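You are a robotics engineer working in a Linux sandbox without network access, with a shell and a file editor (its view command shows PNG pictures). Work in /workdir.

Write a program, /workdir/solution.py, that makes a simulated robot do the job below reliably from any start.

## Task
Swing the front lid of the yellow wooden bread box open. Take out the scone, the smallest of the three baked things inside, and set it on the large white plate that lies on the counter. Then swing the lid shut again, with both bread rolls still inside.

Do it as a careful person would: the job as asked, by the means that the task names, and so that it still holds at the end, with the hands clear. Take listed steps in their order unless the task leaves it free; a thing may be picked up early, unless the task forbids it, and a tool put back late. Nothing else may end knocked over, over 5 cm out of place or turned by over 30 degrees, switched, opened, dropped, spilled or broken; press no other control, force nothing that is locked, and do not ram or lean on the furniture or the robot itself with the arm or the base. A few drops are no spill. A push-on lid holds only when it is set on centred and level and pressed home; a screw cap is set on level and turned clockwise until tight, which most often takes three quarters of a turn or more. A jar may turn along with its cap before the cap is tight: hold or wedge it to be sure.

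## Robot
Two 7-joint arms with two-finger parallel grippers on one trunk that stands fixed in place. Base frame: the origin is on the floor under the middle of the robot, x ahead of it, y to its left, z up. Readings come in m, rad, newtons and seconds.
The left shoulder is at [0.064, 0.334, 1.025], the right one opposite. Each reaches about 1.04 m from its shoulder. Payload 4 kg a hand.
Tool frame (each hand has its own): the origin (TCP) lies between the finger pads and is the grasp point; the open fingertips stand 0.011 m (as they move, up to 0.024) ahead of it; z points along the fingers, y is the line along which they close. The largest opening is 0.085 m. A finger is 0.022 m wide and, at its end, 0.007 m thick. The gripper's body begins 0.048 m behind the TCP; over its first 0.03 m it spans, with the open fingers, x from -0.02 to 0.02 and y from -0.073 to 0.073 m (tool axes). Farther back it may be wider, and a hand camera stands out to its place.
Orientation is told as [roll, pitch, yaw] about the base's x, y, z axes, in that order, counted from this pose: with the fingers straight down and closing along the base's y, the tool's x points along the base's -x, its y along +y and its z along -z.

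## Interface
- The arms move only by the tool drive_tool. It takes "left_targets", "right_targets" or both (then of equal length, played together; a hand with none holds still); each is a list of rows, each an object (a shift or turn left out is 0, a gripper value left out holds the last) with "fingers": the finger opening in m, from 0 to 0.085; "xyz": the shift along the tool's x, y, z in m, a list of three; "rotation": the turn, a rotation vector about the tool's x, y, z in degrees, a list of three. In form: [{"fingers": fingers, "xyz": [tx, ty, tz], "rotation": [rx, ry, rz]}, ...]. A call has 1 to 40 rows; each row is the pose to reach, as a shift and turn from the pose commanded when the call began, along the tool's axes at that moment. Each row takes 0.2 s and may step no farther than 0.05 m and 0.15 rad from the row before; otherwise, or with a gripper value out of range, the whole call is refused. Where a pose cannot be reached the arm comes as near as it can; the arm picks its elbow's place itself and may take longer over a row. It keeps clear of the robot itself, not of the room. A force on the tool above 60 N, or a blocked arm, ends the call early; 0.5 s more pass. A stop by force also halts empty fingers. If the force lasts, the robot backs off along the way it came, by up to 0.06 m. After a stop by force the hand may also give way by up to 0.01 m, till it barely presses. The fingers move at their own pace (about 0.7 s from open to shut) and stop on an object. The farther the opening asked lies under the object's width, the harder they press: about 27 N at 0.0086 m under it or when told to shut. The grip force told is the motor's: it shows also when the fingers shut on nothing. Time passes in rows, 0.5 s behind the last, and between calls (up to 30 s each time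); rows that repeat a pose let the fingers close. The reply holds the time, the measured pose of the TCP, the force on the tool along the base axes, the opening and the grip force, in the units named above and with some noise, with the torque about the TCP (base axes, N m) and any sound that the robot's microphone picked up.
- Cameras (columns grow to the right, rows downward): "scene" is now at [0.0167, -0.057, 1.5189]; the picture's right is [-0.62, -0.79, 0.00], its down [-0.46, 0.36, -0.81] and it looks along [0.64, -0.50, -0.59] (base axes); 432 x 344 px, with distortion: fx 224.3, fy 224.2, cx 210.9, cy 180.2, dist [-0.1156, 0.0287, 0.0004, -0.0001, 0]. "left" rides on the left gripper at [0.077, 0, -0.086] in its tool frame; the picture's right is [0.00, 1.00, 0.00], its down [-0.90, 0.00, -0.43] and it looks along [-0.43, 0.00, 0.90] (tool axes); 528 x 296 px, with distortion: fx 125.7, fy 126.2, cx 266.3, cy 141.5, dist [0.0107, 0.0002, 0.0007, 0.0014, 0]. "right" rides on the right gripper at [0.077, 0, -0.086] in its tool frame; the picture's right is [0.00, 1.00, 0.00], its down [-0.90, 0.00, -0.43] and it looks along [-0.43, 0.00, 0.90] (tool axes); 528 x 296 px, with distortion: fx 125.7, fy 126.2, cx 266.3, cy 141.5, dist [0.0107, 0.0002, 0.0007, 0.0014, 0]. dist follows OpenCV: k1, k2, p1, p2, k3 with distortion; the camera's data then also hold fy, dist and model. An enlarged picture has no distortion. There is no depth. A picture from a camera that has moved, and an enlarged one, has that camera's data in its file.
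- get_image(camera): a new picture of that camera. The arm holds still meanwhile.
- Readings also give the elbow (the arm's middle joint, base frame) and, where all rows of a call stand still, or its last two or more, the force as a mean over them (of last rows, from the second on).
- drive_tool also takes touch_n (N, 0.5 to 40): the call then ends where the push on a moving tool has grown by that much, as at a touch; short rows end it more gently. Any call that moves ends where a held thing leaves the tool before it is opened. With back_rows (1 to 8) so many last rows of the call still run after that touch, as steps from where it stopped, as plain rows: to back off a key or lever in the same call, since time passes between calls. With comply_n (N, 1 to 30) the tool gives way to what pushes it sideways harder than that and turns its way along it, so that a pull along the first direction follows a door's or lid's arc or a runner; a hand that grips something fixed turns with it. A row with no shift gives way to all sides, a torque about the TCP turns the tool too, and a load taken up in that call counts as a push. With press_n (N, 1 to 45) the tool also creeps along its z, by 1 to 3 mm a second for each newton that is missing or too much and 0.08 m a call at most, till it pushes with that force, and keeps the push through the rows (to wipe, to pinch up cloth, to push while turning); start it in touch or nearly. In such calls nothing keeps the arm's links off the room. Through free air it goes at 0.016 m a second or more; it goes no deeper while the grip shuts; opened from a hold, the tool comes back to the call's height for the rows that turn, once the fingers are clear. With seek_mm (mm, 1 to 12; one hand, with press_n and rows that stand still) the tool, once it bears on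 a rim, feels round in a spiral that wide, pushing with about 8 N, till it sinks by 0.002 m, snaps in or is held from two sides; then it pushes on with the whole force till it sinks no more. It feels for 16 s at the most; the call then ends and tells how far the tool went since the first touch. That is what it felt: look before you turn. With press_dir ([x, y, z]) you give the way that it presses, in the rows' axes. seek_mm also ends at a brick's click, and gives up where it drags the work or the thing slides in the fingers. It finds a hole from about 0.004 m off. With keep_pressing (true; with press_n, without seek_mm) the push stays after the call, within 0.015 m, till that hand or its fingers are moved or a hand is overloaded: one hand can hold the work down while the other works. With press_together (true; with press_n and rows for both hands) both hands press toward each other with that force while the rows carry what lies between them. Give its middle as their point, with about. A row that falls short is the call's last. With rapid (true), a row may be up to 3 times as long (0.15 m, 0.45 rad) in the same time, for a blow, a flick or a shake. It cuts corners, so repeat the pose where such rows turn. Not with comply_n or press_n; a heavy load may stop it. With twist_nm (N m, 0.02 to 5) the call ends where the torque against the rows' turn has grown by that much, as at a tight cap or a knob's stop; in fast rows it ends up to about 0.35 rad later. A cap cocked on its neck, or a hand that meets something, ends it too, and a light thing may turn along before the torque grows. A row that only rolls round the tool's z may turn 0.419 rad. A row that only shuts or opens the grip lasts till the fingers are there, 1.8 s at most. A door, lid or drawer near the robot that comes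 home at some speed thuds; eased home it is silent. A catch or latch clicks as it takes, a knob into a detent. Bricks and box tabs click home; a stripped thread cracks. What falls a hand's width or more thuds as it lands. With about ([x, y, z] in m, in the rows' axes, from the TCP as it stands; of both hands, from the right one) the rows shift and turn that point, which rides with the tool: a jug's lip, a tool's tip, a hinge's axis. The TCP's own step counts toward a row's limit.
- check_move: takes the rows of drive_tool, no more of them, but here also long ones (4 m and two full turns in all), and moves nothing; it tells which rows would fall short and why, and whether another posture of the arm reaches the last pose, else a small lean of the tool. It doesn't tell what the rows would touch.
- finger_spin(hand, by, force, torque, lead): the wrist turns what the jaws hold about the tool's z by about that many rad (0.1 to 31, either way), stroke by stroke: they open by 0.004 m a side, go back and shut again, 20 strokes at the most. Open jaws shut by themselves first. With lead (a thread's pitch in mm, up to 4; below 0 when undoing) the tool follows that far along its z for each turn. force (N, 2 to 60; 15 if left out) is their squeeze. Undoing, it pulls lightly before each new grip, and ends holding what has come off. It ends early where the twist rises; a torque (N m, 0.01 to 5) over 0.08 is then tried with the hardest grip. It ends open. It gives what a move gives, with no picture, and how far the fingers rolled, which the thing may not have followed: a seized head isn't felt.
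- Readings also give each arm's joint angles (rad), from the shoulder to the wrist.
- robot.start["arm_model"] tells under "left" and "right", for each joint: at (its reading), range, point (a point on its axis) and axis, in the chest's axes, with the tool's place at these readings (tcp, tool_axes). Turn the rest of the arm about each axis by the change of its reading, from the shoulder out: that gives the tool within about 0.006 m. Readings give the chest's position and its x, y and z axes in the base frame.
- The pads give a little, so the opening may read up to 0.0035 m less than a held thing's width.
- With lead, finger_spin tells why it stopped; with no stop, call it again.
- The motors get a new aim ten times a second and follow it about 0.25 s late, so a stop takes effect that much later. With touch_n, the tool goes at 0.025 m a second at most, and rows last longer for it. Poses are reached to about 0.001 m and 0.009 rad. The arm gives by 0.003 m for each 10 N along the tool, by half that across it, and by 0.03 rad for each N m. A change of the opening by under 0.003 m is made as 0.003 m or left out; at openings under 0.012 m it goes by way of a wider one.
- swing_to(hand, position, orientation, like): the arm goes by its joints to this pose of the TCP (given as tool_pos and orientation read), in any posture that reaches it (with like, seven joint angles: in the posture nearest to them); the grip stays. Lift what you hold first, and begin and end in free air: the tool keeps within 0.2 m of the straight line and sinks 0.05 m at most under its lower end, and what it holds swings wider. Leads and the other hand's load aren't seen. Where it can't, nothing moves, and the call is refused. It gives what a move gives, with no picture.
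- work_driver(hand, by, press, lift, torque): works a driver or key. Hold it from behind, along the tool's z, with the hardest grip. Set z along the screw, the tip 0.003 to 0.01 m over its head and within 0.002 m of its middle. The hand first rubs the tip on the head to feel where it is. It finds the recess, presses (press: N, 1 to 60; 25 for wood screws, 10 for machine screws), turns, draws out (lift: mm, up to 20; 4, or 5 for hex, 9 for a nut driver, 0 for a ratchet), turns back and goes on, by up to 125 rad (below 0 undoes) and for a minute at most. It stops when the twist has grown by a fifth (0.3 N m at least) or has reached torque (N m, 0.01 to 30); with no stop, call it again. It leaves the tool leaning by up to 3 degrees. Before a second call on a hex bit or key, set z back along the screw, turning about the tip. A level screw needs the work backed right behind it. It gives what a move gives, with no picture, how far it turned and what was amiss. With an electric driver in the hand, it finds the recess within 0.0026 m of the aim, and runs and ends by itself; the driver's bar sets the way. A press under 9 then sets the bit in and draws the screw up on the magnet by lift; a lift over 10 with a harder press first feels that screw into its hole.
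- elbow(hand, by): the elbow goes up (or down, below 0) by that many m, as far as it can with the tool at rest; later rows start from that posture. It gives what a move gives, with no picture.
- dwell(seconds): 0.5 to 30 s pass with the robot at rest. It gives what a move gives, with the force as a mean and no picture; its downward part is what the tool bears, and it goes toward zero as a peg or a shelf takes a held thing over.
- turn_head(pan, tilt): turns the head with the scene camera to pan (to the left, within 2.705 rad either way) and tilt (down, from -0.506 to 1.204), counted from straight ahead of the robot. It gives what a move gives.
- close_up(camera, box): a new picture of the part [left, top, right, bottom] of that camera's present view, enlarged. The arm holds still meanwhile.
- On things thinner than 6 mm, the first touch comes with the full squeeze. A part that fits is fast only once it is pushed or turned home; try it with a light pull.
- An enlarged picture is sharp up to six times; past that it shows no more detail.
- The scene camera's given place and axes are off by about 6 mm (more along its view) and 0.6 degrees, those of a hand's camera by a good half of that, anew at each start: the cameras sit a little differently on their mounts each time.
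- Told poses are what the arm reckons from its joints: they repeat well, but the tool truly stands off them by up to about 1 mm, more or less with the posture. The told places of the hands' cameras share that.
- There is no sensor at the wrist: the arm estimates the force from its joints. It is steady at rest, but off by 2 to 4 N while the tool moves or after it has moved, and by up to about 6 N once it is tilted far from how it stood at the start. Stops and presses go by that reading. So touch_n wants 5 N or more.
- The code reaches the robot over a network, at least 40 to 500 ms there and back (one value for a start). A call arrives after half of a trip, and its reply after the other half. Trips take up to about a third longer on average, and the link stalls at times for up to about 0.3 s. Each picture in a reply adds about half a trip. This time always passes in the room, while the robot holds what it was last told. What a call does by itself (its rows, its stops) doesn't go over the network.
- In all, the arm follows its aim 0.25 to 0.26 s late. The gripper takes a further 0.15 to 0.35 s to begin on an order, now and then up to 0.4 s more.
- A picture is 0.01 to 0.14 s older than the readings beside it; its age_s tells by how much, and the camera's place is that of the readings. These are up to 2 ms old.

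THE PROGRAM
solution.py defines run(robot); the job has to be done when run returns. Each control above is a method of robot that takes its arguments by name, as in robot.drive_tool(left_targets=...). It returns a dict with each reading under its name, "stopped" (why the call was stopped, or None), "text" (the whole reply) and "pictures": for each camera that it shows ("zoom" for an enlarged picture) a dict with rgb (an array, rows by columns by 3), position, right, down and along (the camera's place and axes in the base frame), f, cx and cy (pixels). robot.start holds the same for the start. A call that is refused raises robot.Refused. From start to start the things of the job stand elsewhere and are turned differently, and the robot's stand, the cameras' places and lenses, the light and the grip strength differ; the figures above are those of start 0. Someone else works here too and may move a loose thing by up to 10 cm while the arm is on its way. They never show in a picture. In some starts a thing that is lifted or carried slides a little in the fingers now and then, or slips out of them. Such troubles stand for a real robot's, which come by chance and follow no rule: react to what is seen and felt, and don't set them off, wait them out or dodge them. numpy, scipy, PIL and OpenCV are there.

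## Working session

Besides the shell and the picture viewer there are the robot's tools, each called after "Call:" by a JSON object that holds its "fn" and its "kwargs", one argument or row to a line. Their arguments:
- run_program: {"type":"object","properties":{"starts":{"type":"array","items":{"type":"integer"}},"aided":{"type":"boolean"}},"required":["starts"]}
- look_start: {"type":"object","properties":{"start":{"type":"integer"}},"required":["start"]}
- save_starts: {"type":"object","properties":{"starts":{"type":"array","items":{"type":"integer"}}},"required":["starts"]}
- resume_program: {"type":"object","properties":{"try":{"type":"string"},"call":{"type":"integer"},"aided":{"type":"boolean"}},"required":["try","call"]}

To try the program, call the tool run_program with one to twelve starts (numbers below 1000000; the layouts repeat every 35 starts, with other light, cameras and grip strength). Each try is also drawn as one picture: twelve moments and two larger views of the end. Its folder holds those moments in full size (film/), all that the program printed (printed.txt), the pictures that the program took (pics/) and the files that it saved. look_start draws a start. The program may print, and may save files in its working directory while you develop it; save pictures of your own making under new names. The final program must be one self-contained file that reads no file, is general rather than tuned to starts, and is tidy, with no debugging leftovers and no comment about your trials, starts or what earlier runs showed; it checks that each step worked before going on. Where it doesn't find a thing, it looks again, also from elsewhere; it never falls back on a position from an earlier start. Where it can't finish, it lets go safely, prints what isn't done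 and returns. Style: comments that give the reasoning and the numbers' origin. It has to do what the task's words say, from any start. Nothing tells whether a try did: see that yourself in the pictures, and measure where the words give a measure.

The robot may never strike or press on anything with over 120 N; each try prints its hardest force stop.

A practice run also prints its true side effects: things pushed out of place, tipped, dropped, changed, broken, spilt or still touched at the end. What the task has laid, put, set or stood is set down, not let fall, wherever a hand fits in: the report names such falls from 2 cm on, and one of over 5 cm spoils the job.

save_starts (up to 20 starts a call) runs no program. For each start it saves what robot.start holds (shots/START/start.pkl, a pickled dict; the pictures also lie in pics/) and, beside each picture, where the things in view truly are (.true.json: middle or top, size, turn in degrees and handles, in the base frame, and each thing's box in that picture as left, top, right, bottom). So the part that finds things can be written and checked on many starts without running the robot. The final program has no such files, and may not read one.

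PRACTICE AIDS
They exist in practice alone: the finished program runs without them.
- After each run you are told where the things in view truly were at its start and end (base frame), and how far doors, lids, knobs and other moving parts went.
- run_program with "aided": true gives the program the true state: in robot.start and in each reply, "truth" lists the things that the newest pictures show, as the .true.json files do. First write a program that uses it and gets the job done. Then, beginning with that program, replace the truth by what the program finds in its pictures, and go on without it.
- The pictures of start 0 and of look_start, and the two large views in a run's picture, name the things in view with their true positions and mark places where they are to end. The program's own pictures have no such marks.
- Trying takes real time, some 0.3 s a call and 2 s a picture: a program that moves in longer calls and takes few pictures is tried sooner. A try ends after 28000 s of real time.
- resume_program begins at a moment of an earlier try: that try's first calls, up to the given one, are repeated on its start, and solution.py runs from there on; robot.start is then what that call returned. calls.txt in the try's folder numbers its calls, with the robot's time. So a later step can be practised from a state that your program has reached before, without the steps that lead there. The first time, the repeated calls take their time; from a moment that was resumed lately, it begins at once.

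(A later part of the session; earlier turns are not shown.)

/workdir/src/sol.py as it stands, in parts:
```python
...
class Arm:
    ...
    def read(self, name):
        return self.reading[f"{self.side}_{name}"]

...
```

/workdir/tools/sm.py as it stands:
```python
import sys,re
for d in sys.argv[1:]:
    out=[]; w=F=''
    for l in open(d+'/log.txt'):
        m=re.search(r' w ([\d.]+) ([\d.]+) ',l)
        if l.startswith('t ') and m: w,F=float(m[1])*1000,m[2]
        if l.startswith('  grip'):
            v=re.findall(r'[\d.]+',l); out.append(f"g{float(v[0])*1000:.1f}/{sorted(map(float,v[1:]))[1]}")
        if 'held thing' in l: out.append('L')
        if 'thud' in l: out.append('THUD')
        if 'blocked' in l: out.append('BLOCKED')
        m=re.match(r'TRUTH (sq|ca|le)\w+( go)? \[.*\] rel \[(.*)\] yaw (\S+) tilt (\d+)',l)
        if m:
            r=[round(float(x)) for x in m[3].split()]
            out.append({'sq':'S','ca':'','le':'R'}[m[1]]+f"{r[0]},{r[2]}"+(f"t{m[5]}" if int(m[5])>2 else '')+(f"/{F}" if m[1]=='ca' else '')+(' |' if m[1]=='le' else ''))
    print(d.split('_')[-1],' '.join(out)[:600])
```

Call:
{"fn": "run_program", "kwargs": {
  "starts": [4,2,11],
  "aided": true
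}}

```text
start 4: the program ran to its end; ended at 170 s after 109 calls; force stops 0; side effects: none; picture: runs/039_start4/film.png
truly, at the start (base frame, m): bread box lid middle [0.878, -0.25, 1.016], turned to -0.0 degrees (shut 0.0, open 50.0); supper plate middle [0.591, -0.583, 0.921], turned 55.0 degrees; front right burner grate middle [0.61, 0.232, 0.932], turned -90.0 degrees; front right burner knob middle [0.442, 0.17, 0.838], turned to 0.0 degrees (shut 0.0, open 200.0); back right burner knob middle [0.442, 0.248, 0.838], turned to 0.0 degrees (shut 0.0, open 200.0)
truly, at the end (base frame, m): bread box lid middle [0.878, -0.25, 1.016], turned to -0.0 degrees (shut 0.0, open 50.0); scone middle [0.587, -0.582, 0.939], turned -83.0 degrees; supper plate middle [0.591, -0.583, 0.921], turned 55.0 degrees; toast shade dial middle [0.815, -0.605, 0.96], turned to 0.0 degrees (shut 0.0, open 240.0); left cancel key middle [0.821, -0.555, 0.955], slid to -0.0 (shut 0.0, open 0.003); right cancel key middle [0.821, -0.655, 0.955], slid to -0.0 (shut 0.0, open 0.003); left toaster lever middle [0.886, -0.546, 1.046], slid to -0.0 (shut 0.0, open 0.066); right toaster lever middle [0.886, -0.664, 1.046], slid to -0.0 (shut 0.0, open 0.066); front right burner grate middle [0.61, 0.232, 0.932], turned -90.0 degrees; corner chest top drawer middle [0.685, -0.399, 0.752], slid to 0.0 (shut 0.0, open 0.4); toaster middle [0.925, -0.605, 1.003], turned -90.0 degrees; back right burner knob middle [0.442, 0.248, 0.838], turned to 0.0 degrees (shut 0.0, open 200.0); front right burner knob middle [0.442, 0.17, 0.838], turned to 0.0 degrees (shut 0.0, open 200.0)
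truly, parts that move: bread box lid turns from 0 (shut) to 50 (open) degrees: -0 at the start, -0 to 49.5 on the way, -0 at the end; front right burner knob turns from 0 (shut) to 200 (open) degrees: 0 at the start, 0 to 0 on the way, 0 at the end; back right burner knob turns from 0 (shut) to 200 (open) degrees: 0 at the start, 0 to 0 on the way, 0 at the end; left cancel key slides from 0 (shut) to 3 (open) mm: -0 at the start, -0 to -0 on the way, -0 at the end; left toaster lever slides from 0 (shut) to 66 (open) mm: -0 at the start, -0 to -0 on the way, -0 at the end; toast shade dial turns from 0 (shut) to 240 (open) degrees: 0 at the start, 0 to 0 on the way, 0 at the end; corner chest top drawer slides from 0 (shut) to 400 (open) mm: 0 at the start, 0 to 0 on the way, 0 at the end; right cancel key slides from 0 (shut) to 3 (open) mm: -0 at the start, -0 to -0 on the way, -0 at the end
kind 0
Done: the scone is on the plate, and the lid is shut on both rolls.

start 2: the program ran to its end; ended at 154 s after 118 calls; force stops 0; side effects: none; picture: runs/039_start2/film.png
truly, at the start (base frame, m): bread box lid middle [0.878, -0.3, 1.016], turned to -0.0 degrees (shut 0.0, open 50.0); supper plate middle [0.62, -0.462, 0.921], turned -129.0 degrees; front right burner grate middle [0.61, 0.182, 0.932], turned -90.0 degrees; front right burner knob middle [0.442, 0.12, 0.838], turned to 0.0 degrees (shut 0.0, open 200.0); back right burner knob middle [0.442, 0.198, 0.838], turned to 0.0 degrees (shut 0.0, open 200.0)
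truly, at the end (base frame, m): bread box lid middle [0.878, -0.3, 1.016], turned to -0.0 degrees (shut 0.0, open 50.0); scone middle [0.613, -0.462, 0.948], turned -94.0 degrees; supper plate middle [0.62, -0.462, 0.921], turned -129.0 degrees; left cancel key middle [0.821, -0.605, 0.955], slid to -0.0 (shut 0.0, open 0.003); toast shade dial middle [0.815, -0.655, 0.96], turned to 0.0 degrees (shut 0.0, open 240.0); left toaster lever middle [0.886, -0.596, 1.046], slid to -0.0 (shut 0.0, open 0.066); corner chest top drawer middle [0.685, -0.449, 0.752], slid to 0.0 (shut 0.0, open 0.4); right cancel key middle [0.821, -0.705, 0.955], slid to -0.0 (shut 0.0, open 0.003); front right burner grate middle [0.61, 0.182, 0.932], turned -90.0 degrees; right toaster lever middle [0.886, -0.714, 1.046], slid to -0.0 (shut 0.0, open 0.066); toaster middle [0.925, -0.655, 1.003], turned -90.0 degrees; back right burner knob middle [0.442, 0.198, 0.838], turned to 0.0 degrees (shut 0.0, open 200.0)
truly, parts that move: bread box lid turns from 0 (shut) to 50 (open) degrees: -0 at the start, -0 to 49.1 on the way, -0 at the end; front right burner knob turns from 0 (shut) to 200 (open) degrees: 0 at the start, 0 to 0 on the way, 0 at the end; back right burner knob turns from 0 (shut) to 200 (open) degrees: 0 at the start, 0 to 0 on the way, 0 at the end; left cancel key slides from 0 (shut) to 3 (open) mm: -0 at the start, -0 to -0 on the way, -0 at the end; left toaster lever slides from 0 (shut) to 66 (open) mm: -0 at the start, -0 to -0 on the way, -0 at the end; corner chest top drawer slides from 0 (shut) to 400 (open) mm: 0 at the start, 0 to 0 on the way, 0 at the end; toast shade dial turns from 0 (shut) to 240 (open) degrees: 0 at the start, 0 to 0 on the way, 0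 at the end; right cancel key slides from 0 (shut) to 3 (open) mm: -0 at the start, -0 to -0 on the way, -0 at the end
kind 1
Done: the scone is on the plate, and the lid is shut on both rolls.

start 11: the program ran to its end; ended at 149 s after 89 calls; force stops 0; side effects: none; picture: runs/039_start11/film.png
truly, at the start (base frame, m): bread box lid middle [0.878, -0.35, 1.016], turned to -0.0 degrees (shut 0.0, open 50.0); supper plate middle [0.616, -0.518, 0.921], turned -30.0 degrees; front right burner grate middle [0.61, 0.132, 0.932], turned -90.0 degrees; front right burner knob middle [0.442, 0.07, 0.838], turned to 0.0 degrees (shut 0.0, open 200.0); back right burner knob middle [0.442, 0.148, 0.838], turned to 0.0 degrees (shut 0.0, open 200.0)
truly, at the end (base frame, m): bread box lid middle [0.878, -0.35, 1.016], turned to -0.0 degrees (shut 0.0, open 50.0); scone middle [0.603, -0.5, 0.939], turned -15.0 degrees; supper plate middle [0.616, -0.518, 0.921], turned -30.0 degrees; cabinet light switch middle [0.802, -0.33, 1.313], slid to 0.0 (shut 0.0, open 0.014); left cancel key middle [0.821, -0.655, 0.955], slid to -0.0 (shut 0.0, open 0.003); left toaster lever middle [0.886, -0.646, 1.046], slid to -0.0 (shut 0.0, open 0.066); toast shade dial middle [0.815, -0.705, 0.96], turned to 0.0 degrees (shut 0.0, open 240.0); honey bottle middle [0.99, -0.47, 1.163], turned -90.0 degrees; corner chest top drawer middle [0.685, -0.499, 0.752], slid to 0.0 (shut 0.0, open 0.4); toothpick jar middle [1.0, -0.38, 1.134], turned -90.0 degrees; creamer middle [0.985, -0.315, 1.131], turned -90.0 degrees; right cancel key middle [0.821, -0.755, 0.955], slid to -0.0 (shut 0.0, open 0.003); front right burner grate middle [0.61,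 0.132, 0.932], turned -90.0 degrees; front left burner grate middle [0.61, 0.532, 0.932], turned -90.0 degrees
truly, parts that move: bread box lid turns from 0 (shut) to 50 (open) degrees: -0 at the start, -0 to 49.5 on the way, -0 at the end; front right burner knob turns from 0 (shut) to 200 (open) degrees: 0 at the start, 0 to 0 on the way, 0 at the end; back right burner knob turns from 0 (shut) to 200 (open) degrees: 0 at the start, 0 to 0 on the way, 0 at the end; cabinet light switch slides from 0 (shut) to 14 (open) mm: 0 at the start, 0 to 0 on the way, 0 at the end; corner chest top drawer slides from 0 (shut) to 400 (open) mm: 0 at the start, 0 to 0 on the way, 0 at the end; left cancel key slides from 0 (shut) to 3 (open) mm: -0 at the start, -0 to -0 on the way, -0 at the end; left toaster lever slides from 0 (shut) to 66 (open) mm: -0 at the start, -0 to -0 on the way, -0 at the end; toast shade dial turns from 0 (shut) to 240 (open) degrees: 0 at the start, 0 to 0 on the way, 0 at the end
kind 2
Done: the scone is on the plate, and the lid is shut on both rolls.
```

```bash
cd /workdir; for s in 4 2 11; do echo == $s; grep -E "TRUTH (see|spoilt|squeezed|let)|scone|upright|grip|thud" runs/039_start$s/log.txt | sed -E 's/ +/ /g' | cut -c1-130 | awk '/spoilt/{f=1} f' | head -32; done
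```

```text
== 4
TRUTH spoilt [0.631, -0.49, 0.954] rel [ -0.6 -6.6 -31.6] yaw -81.0 tilt 14 
TRUTH let go [0.631, -0.49, 0.954] rel [ -0.6 -6.6 -31.6] yaw -81.0 tilt 14 
 scone 0.04 [ 0.6276 -0.4904 0.9309] 0.95
TRUTH see [0.631, -0.49, 0.954] rel [ 81.1 -8.2 -71.3] yaw -81.0 tilt 14 [-3.4 -0.4]
 scone 0.04 [ 0.6266 -0.4914 0.9309] 0.92
TRUTH see [0.631, -0.49, 0.954] rel [ 73.1 0.9 -56.8] yaw -81.0 tilt 14 [-4.4 -1.4]
 grip 0.058 [3.5, 3.1, 3.3]
TRUTH squeezed [0.631, -0.492, 0.954] rel [ 0.3 0.2 -8.1] yaw -87.0 tilt 11 
TRUTH let go [0.589, -0.581, 0.94] rel [ 1.1 0. -7.2] yaw -85.0 tilt 4 
 scone 0.04 [ 0.5831 -0.5826 0.9139] 0.94
TRUTH see [0.587, -0.582, 0.939] rel [ 75.3 -0.7 -55.6] yaw -83.0 tilt 0 [-3.9 -0.6]
 scone 0.04 [ 0.5831 -0.5823 0.9139] 0.87
TRUTH see [0.587, -0.582, 0.939] rel [ 74.4 -1.4 -85.1] yaw -83.0 tilt 0 [-3.9 -0.3]
== 2
TRUTH spoilt [0.699, -0.317, 0.943] rel [ 6.1 -8.2 -59.3] yaw -98.0 tilt 92 
TRUTH let go [0.699, -0.317, 0.943] rel [ 6.1 -8.2 -59.3] yaw -98.0 tilt 92 
 scone 0.04 [ 0.7009 -0.3158 0.9088] 0.78
TRUTH see [0.699, -0.317, 0.943] rel [ 81.9 -9. -108.1] yaw -98.0 tilt 92 [1.9 1.2]
 scone 0.04 [ 0.6999 -0.3168 0.9088] 0.77
TRUTH see [0.699, -0.317, 0.943] rel [ 68.1 -1.6 -57.6] yaw -98.0 tilt 92 [0.9 0.2]
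 grip 0.0585 [2.4, 2.4, 2.2]
TRUTH squeezed [0.699, -0.318, 0.943] rel [-6. -0.7 -7.3] yaw -94.0 tilt 92 
TRUTH let go [0.614, -0.462, 0.948] rel [-5.3 -0.7 -7. ] yaw -94.0 tilt 92 
 upright 0.58
 scone 0.04 [ 0.6115 -0.4653 0.9138] 0.7
TRUTH see [0.613, -0.462, 0.948] rel [ 69.2 -0.6 -56.6] yaw -94.0 tilt 92 [-1.5 -3.3]
 upright 0.54
 scone 0.04 [ 0.6079 -0.4634 0.9138] 0.57
 upright 0.39
 scone 0.2 [ 0.5889 -0.5064 0.9192] 0.45
 upright 0.49
 scone 0.04 [ 0.6089 -0.4684 0.9138] 0.53
TRUTH see [0.613, -0.462, 0.948] rel [ 69.6 -0.5 -86.9] yaw -94.0 tilt 92 [-5.1 -1.4]
== 11
TRUTH spoilt [0.603, -0.5, 0.939] rel [-44.4 -49.1 -83.3] yaw -15.0 tilt 0 
TRUTH let go [0.603, -0.5, 0.939] rel [-44.4 -49.1 -83.3] yaw -15.0 tilt 0 
 upright 0.5
 scone 0.04 [ 0.6464 -0.4909 0.9146] 0.56
 upright 0.63
 scone 0.2 [ 0.6034 -0.5009 0.9136] 0.69
 scone 0.04 [ 0.5994 -0.5019 0.9136] 0.71
TRUTH see [0.603, -0.5, 0.939] rel [ 31.2 -49.5 -131.4] yaw -15.0 tilt 0 [-3.6 -1.9]
 scone 0.04 [ 0.6005 -0.5004 0.9136] 0.83
TRUTH see [0.603, -0.5, 0.939] rel [ 31.4 -48.6 -160.7] yaw -15.0 tilt 0 [-2.5 -0.4]
```

View /workdir/runs/039_start2/film.png

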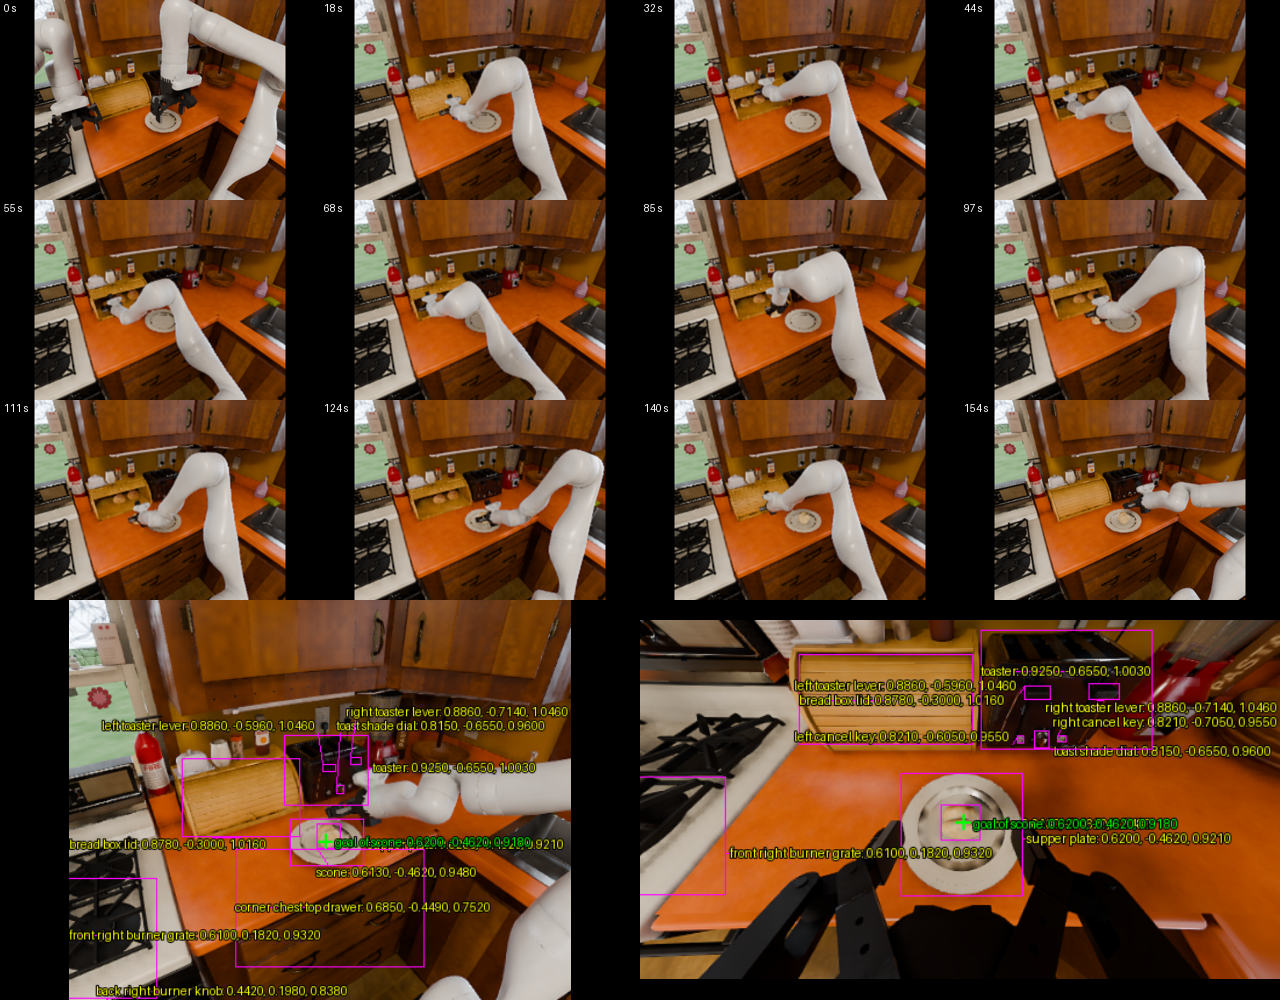

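```bash
cd /workdir && cp src/sol.py solution.py && python -c "import ast;ast.parse(open('solution.py').read())" && awk 'length>120 && !/# DEV/' solution.py | wc -l
```

```text
0
```

Call:
{"fn": "run_program", "kwargs": {
  "starts": [23,25,26,27,28,29,30,32,33,34,40,51]
}}

```text
start 23: the program ran to its end; ended at 132 s after 71 calls; force stops 0; side effects: none; picture: runs/040_start23/film.png
truly, at the start (base frame, m): bread box lid middle [0.878, -0.3, 1.016], turned to -0.0 degrees (shut 0.0, open 50.0); supper plate middle [0.629, -0.354, 0.921], turned 164.0 degrees; front right burner grate middle [0.61, 0.182, 0.932], turned -90.0 degrees; front right burner knob middle [0.442, 0.12, 0.838], turned to 0.0 degrees (shut 0.0, open 200.0); back right burner knob middle [0.442, 0.198, 0.838], turned to 0.0 degrees (shut 0.0, open 200.0)
truly, at the end (base frame, m): bread box lid middle [0.878, -0.3, 1.016], turned to -0.0 degrees (shut 0.0, open 50.0); scone middle [0.614, -0.351, 0.939], turned -70.0 degrees; supper plate middle [0.629, -0.354, 0.921], turned 164.0 degrees; corner chest top drawer middle [0.685, -0.449, 0.752], slid to 0.0 (shut 0.0, open 0.4); left cancel key middle [0.821, -0.605, 0.955], slid to -0.0 (shut 0.0, open 0.003); left toaster lever middle [0.886, -0.596, 1.046], slid to -0.0 (shut 0.0, open 0.066); toast shade dial middle [0.815, -0.655, 0.96], turned to 0.0 degrees (shut 0.0, open 240.0); front right burner grate middle [0.61, 0.182, 0.932], turned -90.0 degrees; back right burner knob middle [0.442, 0.198, 0.838], turned to 0.0 degrees (shut 0.0, open 200.0)
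truly, parts that move: bread box lid turns from 0 (shut) to 50 (open) degrees: -0 at the start, -0 to 49.9 on the way, -0 at the end; front right burner knob turns from 0 (shut) to 200 (open) degrees: 0 at the start, 0 to 0 on the way, 0 at the end; back right burner knob turns from 0 (shut) to 200 (open) degrees: 0 at the start, 0 to 0 on the way, 0 at the end; left cancel key slides from 0 (shut) to 3 (open) mm: -0 at the start, -0 to -0 on the way, -0 at the end; corner chest top drawer slides from 0 (shut) to 400 (open) mm: 0 at the start, 0 to 0 on the way, 0 at the end; left toaster lever slides from 0 (shut) to 66 (open) mm: -0 at the start, -0 to -0 on the way, -0 at the end; toast shade dial turns from 0 (shut) to 240 (open) degrees: 0 at the start, 0 to 0 on the way, 0 at the end; right cancel key slides from 0 (shut) to 3 (open) mm: -0 at the start, -0 to -0 on the way, -0 at the end
Done: the scone is on the plate, and the lid is shut on both rolls.

start 25: the program ran to its end; ended at 122 s after 75 calls; force stops 0; side effects: none; picture: runs/040_start25/film.png
truly, at the start (base frame, m): bread box lid middle [0.878, -0.3, 1.016], turned to -0.0 degrees (shut 0.0, open 50.0); supper plate middle [0.604, -0.26, 0.921], turned 38.0 degrees; front right burner grate middle [0.61, 0.182, 0.932], turned -90.0 degrees; front right burner knob middle [0.442, 0.12, 0.838], turned to 0.0 degrees (shut 0.0, open 200.0); back right burner knob middle [0.442, 0.198, 0.838], turned to 0.0 degrees (shut 0.0, open 200.0)
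truly, at the end (base frame, m): bread box lid middle [0.878, -0.3, 1.016], turned to -0.0 degrees (shut 0.0, open 50.0); scone middle [0.62, -0.255, 0.939], turned -90.0 degrees; supper plate middle [0.604, -0.26, 0.921], turned 38.0 degrees; front right burner grate middle [0.61, 0.182, 0.932], turned -90.0 degrees; corner chest top drawer middle [0.685, -0.449, 0.752], slid to 0.0 (shut 0.0, open 0.4); back right burner knob middle [0.442, 0.198, 0.838], turned to 0.0 degrees (shut 0.0, open 200.0); creamer middle [0.985, -0.265, 1.131], turned -90.0 degrees
truly, parts that move: bread box lid turns from 0 (shut) to 50 (open) degrees: -0 at the start, -0 to 49.5 on the way, -0 at the end; front right burner knob turns from 0 (shut) to 200 (open) degrees: 0 at the start, 0 to 0 on the way, 0 at the end; back right burner knob turns from 0 (shut) to 200 (open) degrees: 0 at the start, 0 to 0 on the way, 0 at the end; left toaster lever slides from 0 (shut) to 66 (open) mm: -0 at the start, -0 to -0 on the way, -0 at the end; corner chest top drawer slides from 0 (shut) to 400 (open) mm: 0 at the start, 0 to 0 on the way, 0 at the end; toast shade dial turns from 0 (shut) to 240 (open) degrees: 0 at the start, 0 to 0 on the way, 0 at the end; right cancel key slides from 0 (shut) to 3 (open) mm: -0 at the start, -0 to -0 on the way, -0 at the end; left cancel key slides from 0 (shut) to 3 (open) mm: -0 at the start, -0 to -0 on the way, -0 at the end
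Done: the scone is on the plate, and the lid is shut on both rolls.

start 26: the program ran to its end; ended at 141 s after 76 calls; force stops 0; side effects: none; picture: runs/040_start26/film.png
truly, at the start (base frame, m): bread box lid middle [0.878, -0.25, 1.016], turned to -0.0 degrees (shut 0.0, open 50.0); supper plate middle [0.603, -0.315, 0.921], turned -149.0 degrees; front right burner knob middle [0.442, 0.17, 0.838], turned to 0.0 degrees (shut 0.0, open 200.0); front right burner grate middle [0.61, 0.232, 0.932], turned -90.0 degrees
truly, at the end (base frame, m): bread box lid middle [0.878, -0.25, 1.016], turned to -0.0 degrees (shut 0.0, open 50.0); scone middle [0.599, -0.314, 0.939], turned -97.0 degrees; supper plate middle [0.603, -0.315, 0.921], turned -149.0 degrees; corner chest top drawer middle [0.685, -0.399, 0.752], slid to 0.0 (shut 0.0, open 0.4); front right burner grate middle [0.61, 0.232, 0.932], turned -90.0 degrees; back right burner knob middle [0.442, 0.248, 0.838], turned to 0.0 degrees (shut 0.0, open 200.0); left toaster lever middle [0.886, -0.546, 1.046], slid to -0.0 (shut 0.0, open 0.066); toast shade dial middle [0.815, -0.605, 0.96], turned to 0.0 degrees (shut 0.0, open 240.0); front right burner knob middle [0.442, 0.17, 0.838], turned to 0.0 degrees (shut 0.0, open 200.0)
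truly, parts that move: bread box lid turns from 0 (shut) to 50 (open) degrees: -0 at the start, -0 to 49.9 on the way, -0 at the end; front right burner knob turns from 0 (shut) to 200 (open) degrees: 0 at the start, 0 to 0 on the way, 0 at the end; back right burner knob turns from 0 (shut) to 200 (open) degrees: 0 at the start, 0 to 0 on the way, 0 at the end; left toaster lever slides from 0 (shut) to 66 (open) mm: -0 at the start, -0 to -0 on the way, -0 at the end; toast shade dial turns from 0 (shut) to 240 (open) degrees: 0 at the start, 0 to 0 on the way, 0 at the end; corner chest top drawer slides from 0 (shut) to 400 (open) mm: 0 at the start, 0 to 0 on the way, 0 at the end; right toaster lever slides from 0 (shut) to 66 (open) mm: -0 at the start, -0 to -0 on the way, -0 at the end; left cancel key slides from 0 (shut) to 3 (open) mm: -0 at the start, -0 to -0 on the way, -0 at the end
Done: the scone is on the plate, and the lid is shut on both rolls.

start 27: the program ran to its end; ended at 134 s after 73 calls; force stops 0; side effects: none; picture: runs/040_start27/film.png
truly, at the start (base frame, m): bread box lid middle [0.878, -0.35, 1.016], turned to -0.0 degrees (shut 0.0, open 50.0); supper plate middle [0.637, -0.421, 0.921], turned -164.0 degrees; front right burner grate middle [0.61, 0.132, 0.932], turned -90.0 degrees; front right burner knob middle [0.442, 0.07, 0.838], turned to 0.0 degrees (shut 0.0, open 200.0); back right burner knob middle [0.442, 0.148, 0.838], turned to 0.0 degrees (shut 0.0, open 200.0)
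truly, at the end (base frame, m): bread box lid middle [0.878, -0.35, 1.016], turned to -0.0 degrees (shut 0.0, open 50.0); scone middle [0.637, -0.42, 0.939], turned -82.0 degrees; supper plate middle [0.637, -0.421, 0.921], turned -164.0 degrees; corner chest top drawer middle [0.685, -0.499, 0.752], slid to 0.0 (shut 0.0, open 0.4); left cancel key middle [0.822, -0.655, 0.955], slid to -0.0 (shut 0.0, open 0.003); left toaster lever middle [0.886, -0.646, 1.046], slid to -0.0 (shut 0.0, open 0.066); toast shade dial middle [0.815, -0.705, 0.96], turned to 0.0 degrees (shut 0.0, open 240.0); bread box middle [0.95, -0.35, 1.001], turned -90.0 degrees; honey bottle middle [0.99, -0.47, 1.163], turned -90.0 degrees; creamer middle [0.985, -0.315, 1.131], turned -90.0 degrees; toothpick jar middle [1.0, -0.38, 1.134], turned -90.0 degrees; right cancel key middle [0.822, -0.755, 0.955], slid to -0.0 (shut 0.0, open 0.003); front right burner grate middle [0.61, 0.132, 0.932], turned -90.0 degrees; front left burner grate middle [0.61, 0.532, 0.932], turned -90.0 degrees
truly, parts that move: bread box lid turns from 0 (shut) to 50 (open) degrees: -0 at the start, -0 to 49.8 on the way, -0 at the end; front right burner knob turns from 0 (shut) to 200 (open) degrees: 0 at the start, 0 to 0 on the way, 0 at the end; back right burner knob turns from 0 (shut) to 200 (open) degrees: 0 at the start, 0 to 0 on the way, 0 at the end; corner chest top drawer slides from 0 (shut) to 400 (open) mm: 0 at the start, 0 to 0 on the way, 0 at the end; left cancel key slides from 0 (shut) to 3 (open) mm: -0 at the start, -0 to -0 on the way, -0 at the end; left toaster lever slides from 0 (shut) to 66 (open) mm: -0 at the start, -0 to -0 on the way, -0 at the end; toast shade dial turns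 from 0 (shut) to 240 (open) degrees: 0 at the start, 0 to 0 on the way, 0 at the end; right cancel key slides from 0 (shut) to 3 (open) mm: -0 at the start, -0 to -0 on the way, -0 at the end
Done: the scone is on the plate, and the lid is shut on both rolls.

start 28: the program ran to its end; ended at 121 s after 76 calls; force stops 0; side effects: none; picture: runs/040_start28/film.png
truly, at the start (base frame, m): bread box lid middle [0.878, -0.25, 1.016], turned to -0.0 degrees (shut 0.0, open 50.0); supper plate middle [0.596, -0.303, 0.921], turned 131.0 degrees; front right burner knob middle [0.442, 0.17, 0.838], turned to 0.0 degrees (shut 0.0, open 200.0); front right burner grate middle [0.61, 0.232, 0.932], turned -90.0 degrees; back right burner knob middle [0.442, 0.248, 0.838], turned to 0.0 degrees (shut 0.0, open 200.0)
truly, at the end (base frame, m): bread box lid middle [0.878, -0.25, 1.016], turned to -0.0 degrees (shut 0.0, open 50.0); scone middle [0.601, -0.311, 0.939], turned -103.0 degrees; supper plate middle [0.59, -0.308, 0.921], turned 129.0 degrees; corner chest top drawer middle [0.685, -0.399, 0.752], slid to 0.0 (shut 0.0, open 0.4); front right burner grate middle [0.61, 0.232, 0.932], turned -90.0 degrees; back right burner knob middle [0.442, 0.248, 0.838], turned to 0.0 degrees (shut 0.0, open 200.0); left cancel key middle [0.822, -0.555, 0.955], slid to -0.0 (shut 0.0, open 0.003); front right burner knob middle [0.442, 0.17, 0.838], turned to 0.0 degrees (shut 0.0, open 200.0)
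truly, parts that move: bread box lid turns from 0 (shut) to 50 (open) degrees: -0 at the start, -0 to 50 on the way, -0 at the end; front right burner knob turns from 0 (shut) to 200 (open) degrees: 0 at the start, 0 to 0 on the way, 0 at the end; back right burner knob turns from 0 (shut) to 200 (open) degrees: 0 at the start, 0 to 0 on the way, 0 at the end; left cancel key slides from 0 (shut) to 3 (open) mm: -0 at the start, -0 to -0 on the way, -0 at the end; left toaster lever slides from 0 (shut) to 66 (open) mm: -0 at the start, -0 to -0 on the way, -0 at the end; toast shade dial turns from 0 (shut) to 240 (open) degrees: 0 at the start, 0 to 0 on the way, 0 at the end; corner chest top drawer slides from 0 (shut) to 400 (open) mm: 0 at the start, 0 to 0 on the way, 0 at the end; extinguisher lever turns from 0 (shut) to 14 (open) degrees: -0 at the start, -0 to -0 on the way, -0 at the end
Done: the scone is on the plate, and the lid is shut on both rolls.

start 29: the program ran to its end; ended at 132 s after 75 calls; force stops 0; side effects: none; picture: runs/040_start29/film.png
truly, at the start (base frame, m): bread box lid middle [0.878, -0.25, 1.016], turned to -0.0 degrees (shut 0.0, open 50.0); supper plate middle [0.638, -0.441, 0.921], turned -168.0 degrees; front right burner knob middle [0.442, 0.17, 0.838], turned to 0.0 degrees (shut 0.0, open 200.0); front right burner grate middle [0.61, 0.232, 0.932], turned -90.0 degrees; back right burner knob middle [0.442, 0.248, 0.838], turned to 0.0 degrees (shut 0.0, open 200.0)
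truly, at the end (base frame, m): bread box lid middle [0.878, -0.25, 1.016], turned to -0.0 degrees (shut 0.0, open 50.0); scone middle [0.636, -0.439, 0.939], turned -78.0 degrees; supper plate middle [0.638, -0.441, 0.921], turned -168.0 degrees; left cancel key middle [0.821, -0.555, 0.955], slid to -0.0 (shut 0.0, open 0.003); toast shade dial middle [0.815, -0.605, 0.96], turned to 0.0 degrees (shut 0.0, open 240.0); left toaster lever middle [0.886, -0.546, 1.046], slid to -0.0 (shut 0.0, open 0.066); corner chest top drawer middle [0.685, -0.399, 0.752], slid to 0.0 (shut 0.0, open 0.4); right cancel key middle [0.821, -0.655, 0.955], slid to -0.0 (shut 0.0, open 0.003); cabinet light switch middle [0.802, -0.23, 1.313], slid to 0.0 (shut 0.0, open 0.014); right toaster lever middle [0.886, -0.664, 1.046], slid to -0.0 (shut 0.0, open 0.066); toaster middle [0.925, -0.605, 1.003], turned -90.0 degrees; front right burner grate middle [0.61, 0.232, 0.932], turned -90.0 degrees; back right burner knob middle [0.442, 0.248, 0.838], turned to 0.0 degrees (shut 0.0, open 200.0); honey bottle middle [0.99, -0.37, 1.163], turned -90.0 degrees; front right burner knob middle [0.442, 0.17, 0.838], turned to 0.0 degrees (shut 0.0, open 200.0)
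truly, parts that move: bread box lid turns from 0 (shut) to 50 (open) degrees: -0 at the start, -0 to 49.8 on the way, -0 at the end; front right burner knob turns from 0 (shut) to 200 (open) degrees: 0 at the start, 0 to 0 on the way, 0 at the end; back right burner knob turns from 0 (shut) to 200 (open) degrees: 0 at the start, 0 to 0 on the way, 0 at the end; cabinet light switch slides from 0 (shut) to 14 (open) mm: 0 at the start, 0 to 0 on the way, 0 at the end; left toaster lever slides from 0 (shut) to 66 (open) mm: -0 at the start, -0 to -0 on the way, -0 at the end; toast shade dial turns from 0 (shut) to 240 (open) degrees: 0 at the start, 0 to 0 on the way, 0 at the end; corner chest top drawer slides from 0 (shut) to 400 (open) mm: 0 at the start, 0 to 0 on the way, 0 at the end; left cancel key slides from 0 (shut) to 3 (open) mm: -0 at the start, -0 to -0 on the way, -0 at the end
Done: the scone is on the plate, and the lid is shut on both rolls.

start 30: the program ran to its end; ended at 136 s after 73 calls; force stops 0; side effects: none; picture: runs/040_start30/film.png
truly, at the start (base frame, m): bread box lid middle [0.878, -0.3, 1.016], turned to -0.0 degrees (shut 0.0, open 50.0); supper plate middle [0.572, -0.355, 0.921], turned 169.0 degrees; front right burner grate middle [0.61, 0.182, 0.932], turned -90.0 degrees; front right burner knob middle [0.442, 0.12, 0.838], turned to 0.0 degrees (shut 0.0, open 200.0); back right burner knob middle [0.442, 0.198, 0.838], turned to 0.0 degrees (shut 0.0, open 200.0)
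truly, at the end (base frame, m): bread box lid middle [0.878, -0.3, 1.016], turned to -0.0 degrees (shut 0.0, open 50.0); scone middle [0.569, -0.354, 0.939], turned -49.0 degrees; supper plate middle [0.572, -0.355, 0.921], turned 169.0 degrees; corner chest top drawer middle [0.685, -0.449, 0.752], slid to 0.0 (shut 0.0, open 0.4); left cancel key middle [0.821, -0.605, 0.955], slid to -0.0 (shut 0.0, open 0.003); toast shade dial middle [0.815, -0.655, 0.96], turned to 0.0 degrees (shut 0.0, open 240.0); front right burner grate middle [0.61, 0.182, 0.932], turned -90.0 degrees; left toaster lever middle [0.886, -0.596, 1.046], slid to -0.0 (shut 0.0, open 0.066); back right burner knob middle [0.442, 0.198, 0.838], turned to 0.0 degrees (shut 0.0, open 200.0)
truly, parts that move: bread box lid turns from 0 (shut) to 50 (open) degrees: -0 at the start, -0 to 49.2 on the way, -0 at the end; front right burner knob turns from 0 (shut) to 200 (open) degrees: 0 at the start, 0 to 0 on the way, 0 at the end; back right burner knob turns from 0 (shut) to 200 (open) degrees: 0 at the start, 0 to 0 on the way, 0 at the end; left cancel key slides from 0 (shut) to 3 (open) mm: -0 at the start, -0 to -0 on the way, -0 at the end; corner chest top drawer slides from 0 (shut) to 400 (open) mm: 0 at the start, 0 to 0 on the way, 0 at the end; left toaster lever slides from 0 (shut) to 66 (open) mm: -0 at the start, -0 to -0 on the way, -0 at the end; toast shade dial turns from 0 (shut) to 240 (open) degrees: 0 at the start, 0 to 0 on the way, 0 at the end; right cancel key slides from 0 (shut) to 3 (open) mm: -0 at the start, -0 to -0 on the way, -0 at the end
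Done: the scone is on the plate, and the lid is shut on both rolls.

start 32: the program ran to its end; ended at 118 s after 72 calls; force stops 0; side effects: none; picture: runs/040_start32/film.png
truly, at the start (base frame, m): bread box lid middle [0.878, -0.25, 1.016], turned to -0.0 degrees (shut 0.0, open 50.0); supper plate middle [0.615, -0.277, 0.921], turned 5.0 degrees; front right burner knob middle [0.442, 0.17, 0.838], turned to 0.0 degrees (shut 0.0, open 200.0); front right burner grate middle [0.61, 0.232, 0.932], turned -90.0 degrees; back right burner knob middle [0.442, 0.248, 0.838], turned to 0.0 degrees (shut 0.0, open 200.0)
truly, at the end (base frame, m): bread box lid middle [0.878, -0.25, 1.016], turned to -0.0 degrees (shut 0.0, open 50.0); scone middle [0.613, -0.273, 0.939], turned -85.0 degrees; supper plate middle [0.615, -0.277, 0.921], turned 5.0 degrees; cabinet light switch middle [0.802, -0.23, 1.313], slid to 0.0 (shut 0.0, open 0.014); corner chest top drawer middle [0.685, -0.399, 0.752], slid to 0.0 (shut 0.0, open 0.4); front right burner grate middle [0.61, 0.232, 0.932], turned -90.0 degrees; back right burner knob middle [0.442, 0.248, 0.838], turned to 0.0 degrees (shut 0.0, open 200.0); left cancel key middle [0.821, -0.555, 0.955], slid to -0.0 (shut 0.0, open 0.003); front right burner knob middle [0.442, 0.17, 0.838], turned to 0.0 degrees (shut 0.0, open 200.0)
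truly, parts that move: bread box lid turns from 0 (shut) to 50 (open) degrees: -0 at the start, -0 to 49.6 on the way, -0 at the end; front right burner knob turns from 0 (shut) to 200 (open) degrees: 0 at the start, 0 to 0 on the way, 0 at the end; back right burner knob turns from 0 (shut) to 200 (open) degrees: 0 at the start, 0 to 0 on the way, 0 at the end; cabinet light switch slides from 0 (shut) to 14 (open) mm: 0 at the start, 0 to 0 on the way, 0 at the end; left toaster lever slides from 0 (shut) to 66 (open) mm: -0 at the start, -0 to -0 on the way, -0 at the end; toast shade dial turns from 0 (shut) to 240 (open) degrees: 0 at the start, 0 to 0 on the way, 0 at the end; corner chest top drawer slides from 0 (shut) to 400 (open) mm: 0 at the start, 0 to 0 on the way, 0 at the end; left cancel key slides from 0 (shut) to 3 (open) mm: -0 at the start, -0 to -0 on the way, -0 at the end
Done: the scone is on the plate, and the lid is shut on both rolls.

start 33: the program ran to its end; ended at 120 s after 72 calls; force stops 0; side effects: none; picture: runs/040_start33/film.png
truly, at the start (base frame, m): bread box lid middle [0.878, -0.25, 1.016], turned to -0.0 degrees (shut 0.0, open 50.0); supper plate middle [0.636, -0.642, 0.921], turned 18.0 degrees; front right burner grate middle [0.61, 0.232, 0.932], turned -90.0 degrees; front right burner knob middle [0.442, 0.17, 0.838], turned to 0.0 degrees (shut 0.0, open 200.0); back right burner knob middle [0.442, 0.248, 0.838], turned to 0.0 degrees (shut 0.0, open 200.0)
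truly, at the end (base frame, m): bread box lid middle [0.878, -0.25, 1.016], turned to -0.0 degrees (shut 0.0, open 50.0); scone middle [0.633, -0.651, 0.939], turned -80.0 degrees; supper plate middle [0.636, -0.642, 0.921], turned 18.0 degrees; toast shade dial middle [0.815, -0.605, 0.96], turned to 0.0 degrees (shut 0.0, open 240.0); right cancel key middle [0.822, -0.655, 0.955], slid to -0.0 (shut 0.0, open 0.003); left cancel key middle [0.822, -0.555, 0.955], slid to -0.0 (shut 0.0, open 0.003); right toaster lever middle [0.886, -0.664, 1.046], slid to -0.0 (shut 0.0, open 0.066); left toaster lever middle [0.886, -0.546, 1.046], slid to -0.0 (shut 0.0, open 0.066); toaster middle [0.925, -0.605, 1.003], turned -90.0 degrees; blender dial middle [0.849, -0.915, 0.967], turned to 0.0 degrees (shut 0.0, open 120.0); front right burner grate middle [0.61, 0.232, 0.932], turned -90.0 degrees; back right burner knob middle [0.442, 0.248, 0.838], turned to 0.0 degrees (shut 0.0, open 200.0); corner chest top drawer middle [0.685, -0.399, 0.752], slid to 0.0 (shut 0.0, open 0.4); front right burner knob middle [0.442, 0.17, 0.838], turned to 0.0 degrees (shut 0.0, open 200.0)
truly, parts that move: bread box lid turns from 0 (shut) to 50 (open) degrees: -0 at the start, -0 to 49.6 on the way, -0 at the end; front right burner knob turns from 0 (shut) to 200 (open) degrees: 0 at the start, 0 to 0 on the way, 0 at the end; back right burner knob turns from 0 (shut) to 200 (open) degrees: 0 at the start, 0 to 0 on the way, 0 at the end; left toaster lever slides from 0 (shut) to 66 (open) mm: -0 at the start, -0 to -0 on the way, -0 at the end; toast shade dial turns from 0 (shut) to 240 (open) degrees: 0 at the start, 0 to 0 on the way, 0 at the end; corner chest top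 drawer slides from 0 (shut) to 400 (open) mm: 0 at the start, 0 to 0 on the way, 0 at the end; right cancel key slides from 0 (shut) to 3 (open) mm: -0 at the start, -0 to -0 on the way, -0 at the end; left cancel key slides from 0 (shut) to 3 (open) mm: -0 at the start, -0 to -0 on the way, -0 at the end
Done: the scone is on the plate, and the lid is shut on both rolls.

start 34: the program ran to its end; ended at 128 s after 73 calls; force stops 0; side effects: none; picture: runs/040_start34/film.png
truly, at the start (base frame, m): bread box lid middle [0.878, -0.25, 1.016], turned to -0.0 degrees (shut 0.0, open 50.0); supper plate middle [0.641, -0.38, 0.921], turned -175.0 degrees; front right burner knob middle [0.442, 0.17, 0.838], turned to 0.0 degrees (shut 0.0, open 200.0); front right burner grate middle [0.61, 0.232, 0.932], turned -90.0 degrees
truly, at the end (base frame, m): bread box lid middle [0.878, -0.25, 1.016], turned to -0.0 degrees (shut 0.0, open 50.0); scone middle [0.635, -0.381, 0.939], turned -78.0 degrees; supper plate middle [0.641, -0.38, 0.921], turned -175.0 degrees; left cancel key middle [0.822, -0.555, 0.955], slid to -0.0 (shut 0.0, open 0.003); corner chest top drawer middle [0.685, -0.399, 0.752], slid to 0.0 (shut 0.0, open 0.4); toast shade dial middle [0.815, -0.605, 0.96], turned to 0.0 degrees (shut 0.0, open 240.0); left toaster lever middle [0.886, -0.546, 1.046], slid to -0.0 (shut 0.0, open 0.066); right cancel key middle [0.822, -0.655, 0.955], slid to -0.0 (shut 0.0, open 0.003); front right burner grate middle [0.61, 0.232, 0.932], turned -90.0 degrees; back right burner knob middle [0.442, 0.248, 0.838], turned to 0.0 degrees (shut 0.0, open 200.0); right toaster lever middle [0.886, -0.664, 1.046], slid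 to -0.0 (shut 0.0, open 0.066); toaster middle [0.925, -0.605, 1.003], turned -90.0 degrees; honey bottle middle [0.99, -0.37, 1.163], turned -90.0 degrees; front right burner knob middle [0.442, 0.17, 0.838], turned to 0.0 degrees (shut 0.0, open 200.0)
truly, parts that move: bread box lid turns from 0 (shut) to 50 (open) degrees: -0 at the start, -0 to 49.6 on the way, -0 at the end; front right burner knob turns from 0 (shut) to 200 (open) degrees: 0 at the start, 0 to 0 on the way, 0 at the end; back right burner knob turns from 0 (shut) to 200 (open) degrees: 0 at the start, 0 to 0 on the way, 0 at the end; left toaster lever slides from 0 (shut) to 66 (open) mm: -0 at the start, -0 to -0 on the way, -0 at the end; toast shade dial turns from 0 (shut) to 240 (open) degrees: 0 at the start, 0 to 0 on the way, 0 at the end; corner chest top drawer slides from 0 (shut) to 400 (open) mm: 0 at the start, 0 to 0 on the way, 0 at the end; right cancel key slides from 0 (shut) to 3 (open) mm: -0 at the start, -0 to -0 on the way, -0 at the end; left cancel key slides from 0 (shut) to 3 (open) mm: -0 at the start, -0 to -0 on the way, -0 at the end
Done: the scone is on the plate, and the lid is shut on both rolls.

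start 40: the program ran to its end; ended at 130 s after 71 calls; force stops 0; side effects: none; picture: runs/040_start40/film.png
truly, at the start (base frame, m): bread box lid middle [0.878, -0.25, 1.016], turned to -0.0 degrees (shut 0.0, open 50.0); supper plate middle [0.626, -0.396, 0.921], turned -158.0 degrees; front right burner knob middle [0.442, 0.17, 0.838], turned to 0.0 degrees (shut 0.0, open 200.0); front right burner grate middle [0.61, 0.232, 0.932], turned -90.0 degrees
truly, at the end (base frame, m): bread box lid middle [0.878, -0.25, 1.016], turned to -0.0 degrees (shut 0.0, open 50.0); scone middle [0.626, -0.393, 0.939], turned -82.0 degrees; supper plate middle [0.626, -0.396, 0.921], turned -158.0 degrees; left cancel key middle [0.821, -0.555, 0.955], slid to -0.0 (shut 0.0, open 0.003); corner chest top drawer middle [0.685, -0.399, 0.752], slid to 0.0 (shut 0.0, open 0.4); toast shade dial middle [0.815, -0.605, 0.96], turned to 0.0 degrees (shut 0.0, open 240.0); left toaster lever middle [0.886, -0.546, 1.046], slid to -0.0 (shut 0.0, open 0.066); right cancel key middle [0.821, -0.655, 0.955], slid to -0.0 (shut 0.0, open 0.003); front right burner grate middle [0.61, 0.232, 0.932], turned -90.0 degrees; back right burner knob middle [0.442, 0.248, 0.838], turned to 0.0 degrees (shut 0.0, open 200.0); right toaster lever middle [0.886, -0.664, 1.046], slid to -0.0 (shut 0.0, open 0.066); toaster middle [0.925, -0.605, 1.003], turned -90.0 degrees; honey bottle middle [0.99, -0.37, 1.163], turned -90.0 degrees; front right burner knob middle [0.442, 0.17, 0.838], turned to 0.0 degrees (shut 0.0, open 200.0)
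truly, parts that move: bread box lid turns from 0 (shut) to 50 (open) degrees: -0 at the start, -0 to 49.4 on the way, -0 at the end; front right burner knob turns from 0 (shut) to 200 (open) degrees: 0 at the start, 0 to 0 on the way, 0 at the end; back right burner knob turns from 0 (shut) to 200 (open) degrees: 0 at the start, 0 to 0 on the way, 0 at the end; left toaster lever slides from 0 (shut) to 66 (open) mm: -0 at the start, -0 to -0 on the way, -0 at the end; toast shade dial turns from 0 (shut) to 240 (open) degrees: 0 at the start, 0 to 0 on the way, 0 at the end; corner chest top drawer slides from 0 (shut) to 400 (open) mm: 0 at the start, 0 to 0 on the way, 0 at the end; left cancel key slides from 0 (shut) to 3 (open) mm: -0 at the start, -0 to -0 on the way, -0 at the end; extinguisher lever turns from 0 (shut) to 14 (open) degrees: -0 at the start, -0 to -0 on the way, -0 at the end
Done: the scone is on the plate, and the lid is shut on both rolls.

start 51: the program ran to its end; ended at 122 s after 73 calls; force stops 0; side effects: none; picture: runs/040_start51/film.png
truly, at the start (base frame, m): bread box lid middle [0.878, -0.25, 1.016], turned to -0.0 degrees (shut 0.0, open 50.0); supper plate middle [0.64, -0.374, 0.921], turned 74.0 degrees; front right burner grate middle [0.61, 0.232, 0.932], turned -90.0 degrees; front right burner knob middle [0.442, 0.17, 0.838], turned to 0.0 degrees (shut 0.0, open 200.0); back right burner knob middle [0.442, 0.248, 0.838], turned to 0.0 degrees (shut 0.0, open 200.0)
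truly, at the end (base frame, m): bread box lid middle [0.878, -0.25, 1.016], turned to -0.0 degrees (shut 0.0, open 50.0); scone middle [0.637, -0.373, 0.939], turned -85.0 degrees; supper plate middle [0.64, -0.374, 0.921], turned 74.0 degrees; left cancel key middle [0.821, -0.555, 0.955], slid to -0.0 (shut 0.0, open 0.003); corner chest top drawer middle [0.685, -0.399, 0.752], slid to 0.0 (shut 0.0, open 0.4); toast shade dial middle [0.815, -0.605, 0.96], turned to 0.0 degrees (shut 0.0, open 240.0); left toaster lever middle [0.886, -0.546, 1.046], slid to -0.0 (shut 0.0, open 0.066); right cancel key middle [0.821, -0.655, 0.955], slid to -0.0 (shut 0.0, open 0.003); front right burner grate middle [0.61, 0.232, 0.932], turned -90.0 degrees; back right burner knob middle [0.442, 0.248, 0.838], turned to 0.0 degrees (shut 0.0, open 200.0); honey bottle middle [0.99, -0.37, 1.163], turned -90.0 degrees; toaster middle [0.925, -0.605, 1.003], turned -90.0 degrees; right toaster lever middle [0.886, -0.664, 1.046], slid to -0.0 (shut 0.0, open 0.066); front right burner knob middle [0.442, 0.17, 0.838], turned to 0.0 degrees (shut 0.0, open 200.0); bread box middle [0.949, -0.25, 1.001], turned -90.0 degrees
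truly, parts that move: bread box lid turns from 0 (shut) to 50 (open) degrees: -0 at the start, -0 to 49.1 on the way, -0 at the end; front right burner knob turns from 0 (shut) to 200 (open) degrees: 0 at the start, 0 to 0 on the way, 0 at the end; back right burner knob turns from 0 (shut) to 200 (open) degrees: 0 at the start, 0 to 0 on the way, 0 at the end; left cancel key slides from 0 (shut) to 3 (open) mm: -0 at the start, -0 to -0 on the way, -0 at the end; left toaster lever slides from 0 (shut) to 66 (open) mm: -0 at the start, -0 to -0 on the way, -0 at the end; toast shade dial turns from 0 (shut) to 240 (open) degrees: 0 at the start, 0 to 0 on the way, 0 at the end; corner chest top drawer slides from 0 (shut) to 400 (open) mm: 0 at the start, 0 to 0 on the way, 0 at the end; right cancel key slides from 0 (shut) to 3 (open) mm: -0 at the start, -0 to -0 on the way, -0 at the end
Done: the scone is on the plate, and the lid is shut on both rolls.
```

```bash
cd /workdir; python tools/sm.py runs/040_start*; for d in runs/040_start*; do echo -n "$d: "; grep -E "^refit" $d/log.txt | sed -E 's/.*\] //' | awk '{printf "%.2f/%s ",$1,$3}'; grep -E "^  scone" $d/log.txt | awk '{printf "%s ",$NF}'; grep -cE "touch|grown" $d/log.txt; done
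```

```text
start23 L g60.5/3.4 L g58.3/2.0
start25 g59.7/2.8 L g57.6/2.0 L L g56.8/0.0
start26 g61.2/2.8 L L g58.4/2.8
start27 g60.3/2.5 L g57.7/3.2
start28 L L g61.2/2.3 L g58.9/5.6 L g58.1/2.5
start29 L g60.9/2.1 L g57.9/1.9
start30 g60.5/2.9 L L g58.8/2.4
start32 L g60.1/3.5 L L g57.7/2.8
start33 g59.9/2.5 L g57.2/3.1
start34 g60.7/2.7 L L g58.1/1.8 L
start40 g59.5/1.9 g58.1/2.8
start51 L g60.5/2.9 g58.4/4.2
runs/040_start23: 1.00/50.1 1.00/50.1 1.00/0.3 0.74 0.71 0.69 0.86 0.95 0
runs/040_start25: 1.00/49.8 1.00/49.6 0.98/0.4 0.79 0.86 0.73 0.93 0.88 0
runs/040_start26: 1.00/50.2 0.98/50.2 1.00/0.1 0.8 0.77 0.67 0.59 0.65 0.87 0.78 0
runs/040_start27: 1.00/50.1 1.00/50.1 0.99/0.5 0.82 0.76 0.73 0.91 0.95 0
runs/040_start28: 1.00/50.0 1.00/50.1 1.00/0.1 0.79 0.77 0.73 0.83 0.75 0
runs/040_start29: 1.00/49.9 1.00/49.9 1.00/0.1 0.81 0.82 0.73 0.87 0.88 0
runs/040_start30: 1.00/49.7 1.00/49.7 1.00/0.4 0.78 0.85 0.8 0.84 0.89 0
runs/040_start32: 1.00/50.0 1.00/50.0 1.00/0.5 0.79 0.84 0.79 0.97 0.94 0
runs/040_start33: 1.00/49.7 1.00/49.7 1.00/0.4 0.79 0.84 0.78 0.82 0.77 0
runs/040_start34: 1.00/49.9 1.00/50.0 1.00/0.5 0.77 0.8 0.69 0.82 0.81 0
runs/040_start40: 1.00/49.6 1.00/49.6 1.00/0.4 0.8 0.73 0.78 0.87 0.93 0
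runs/040_start51: 1.00/49.3 1.00/49.4 1.00/0.4 0.77 0.72 0.82 0.83 0.82 0
```

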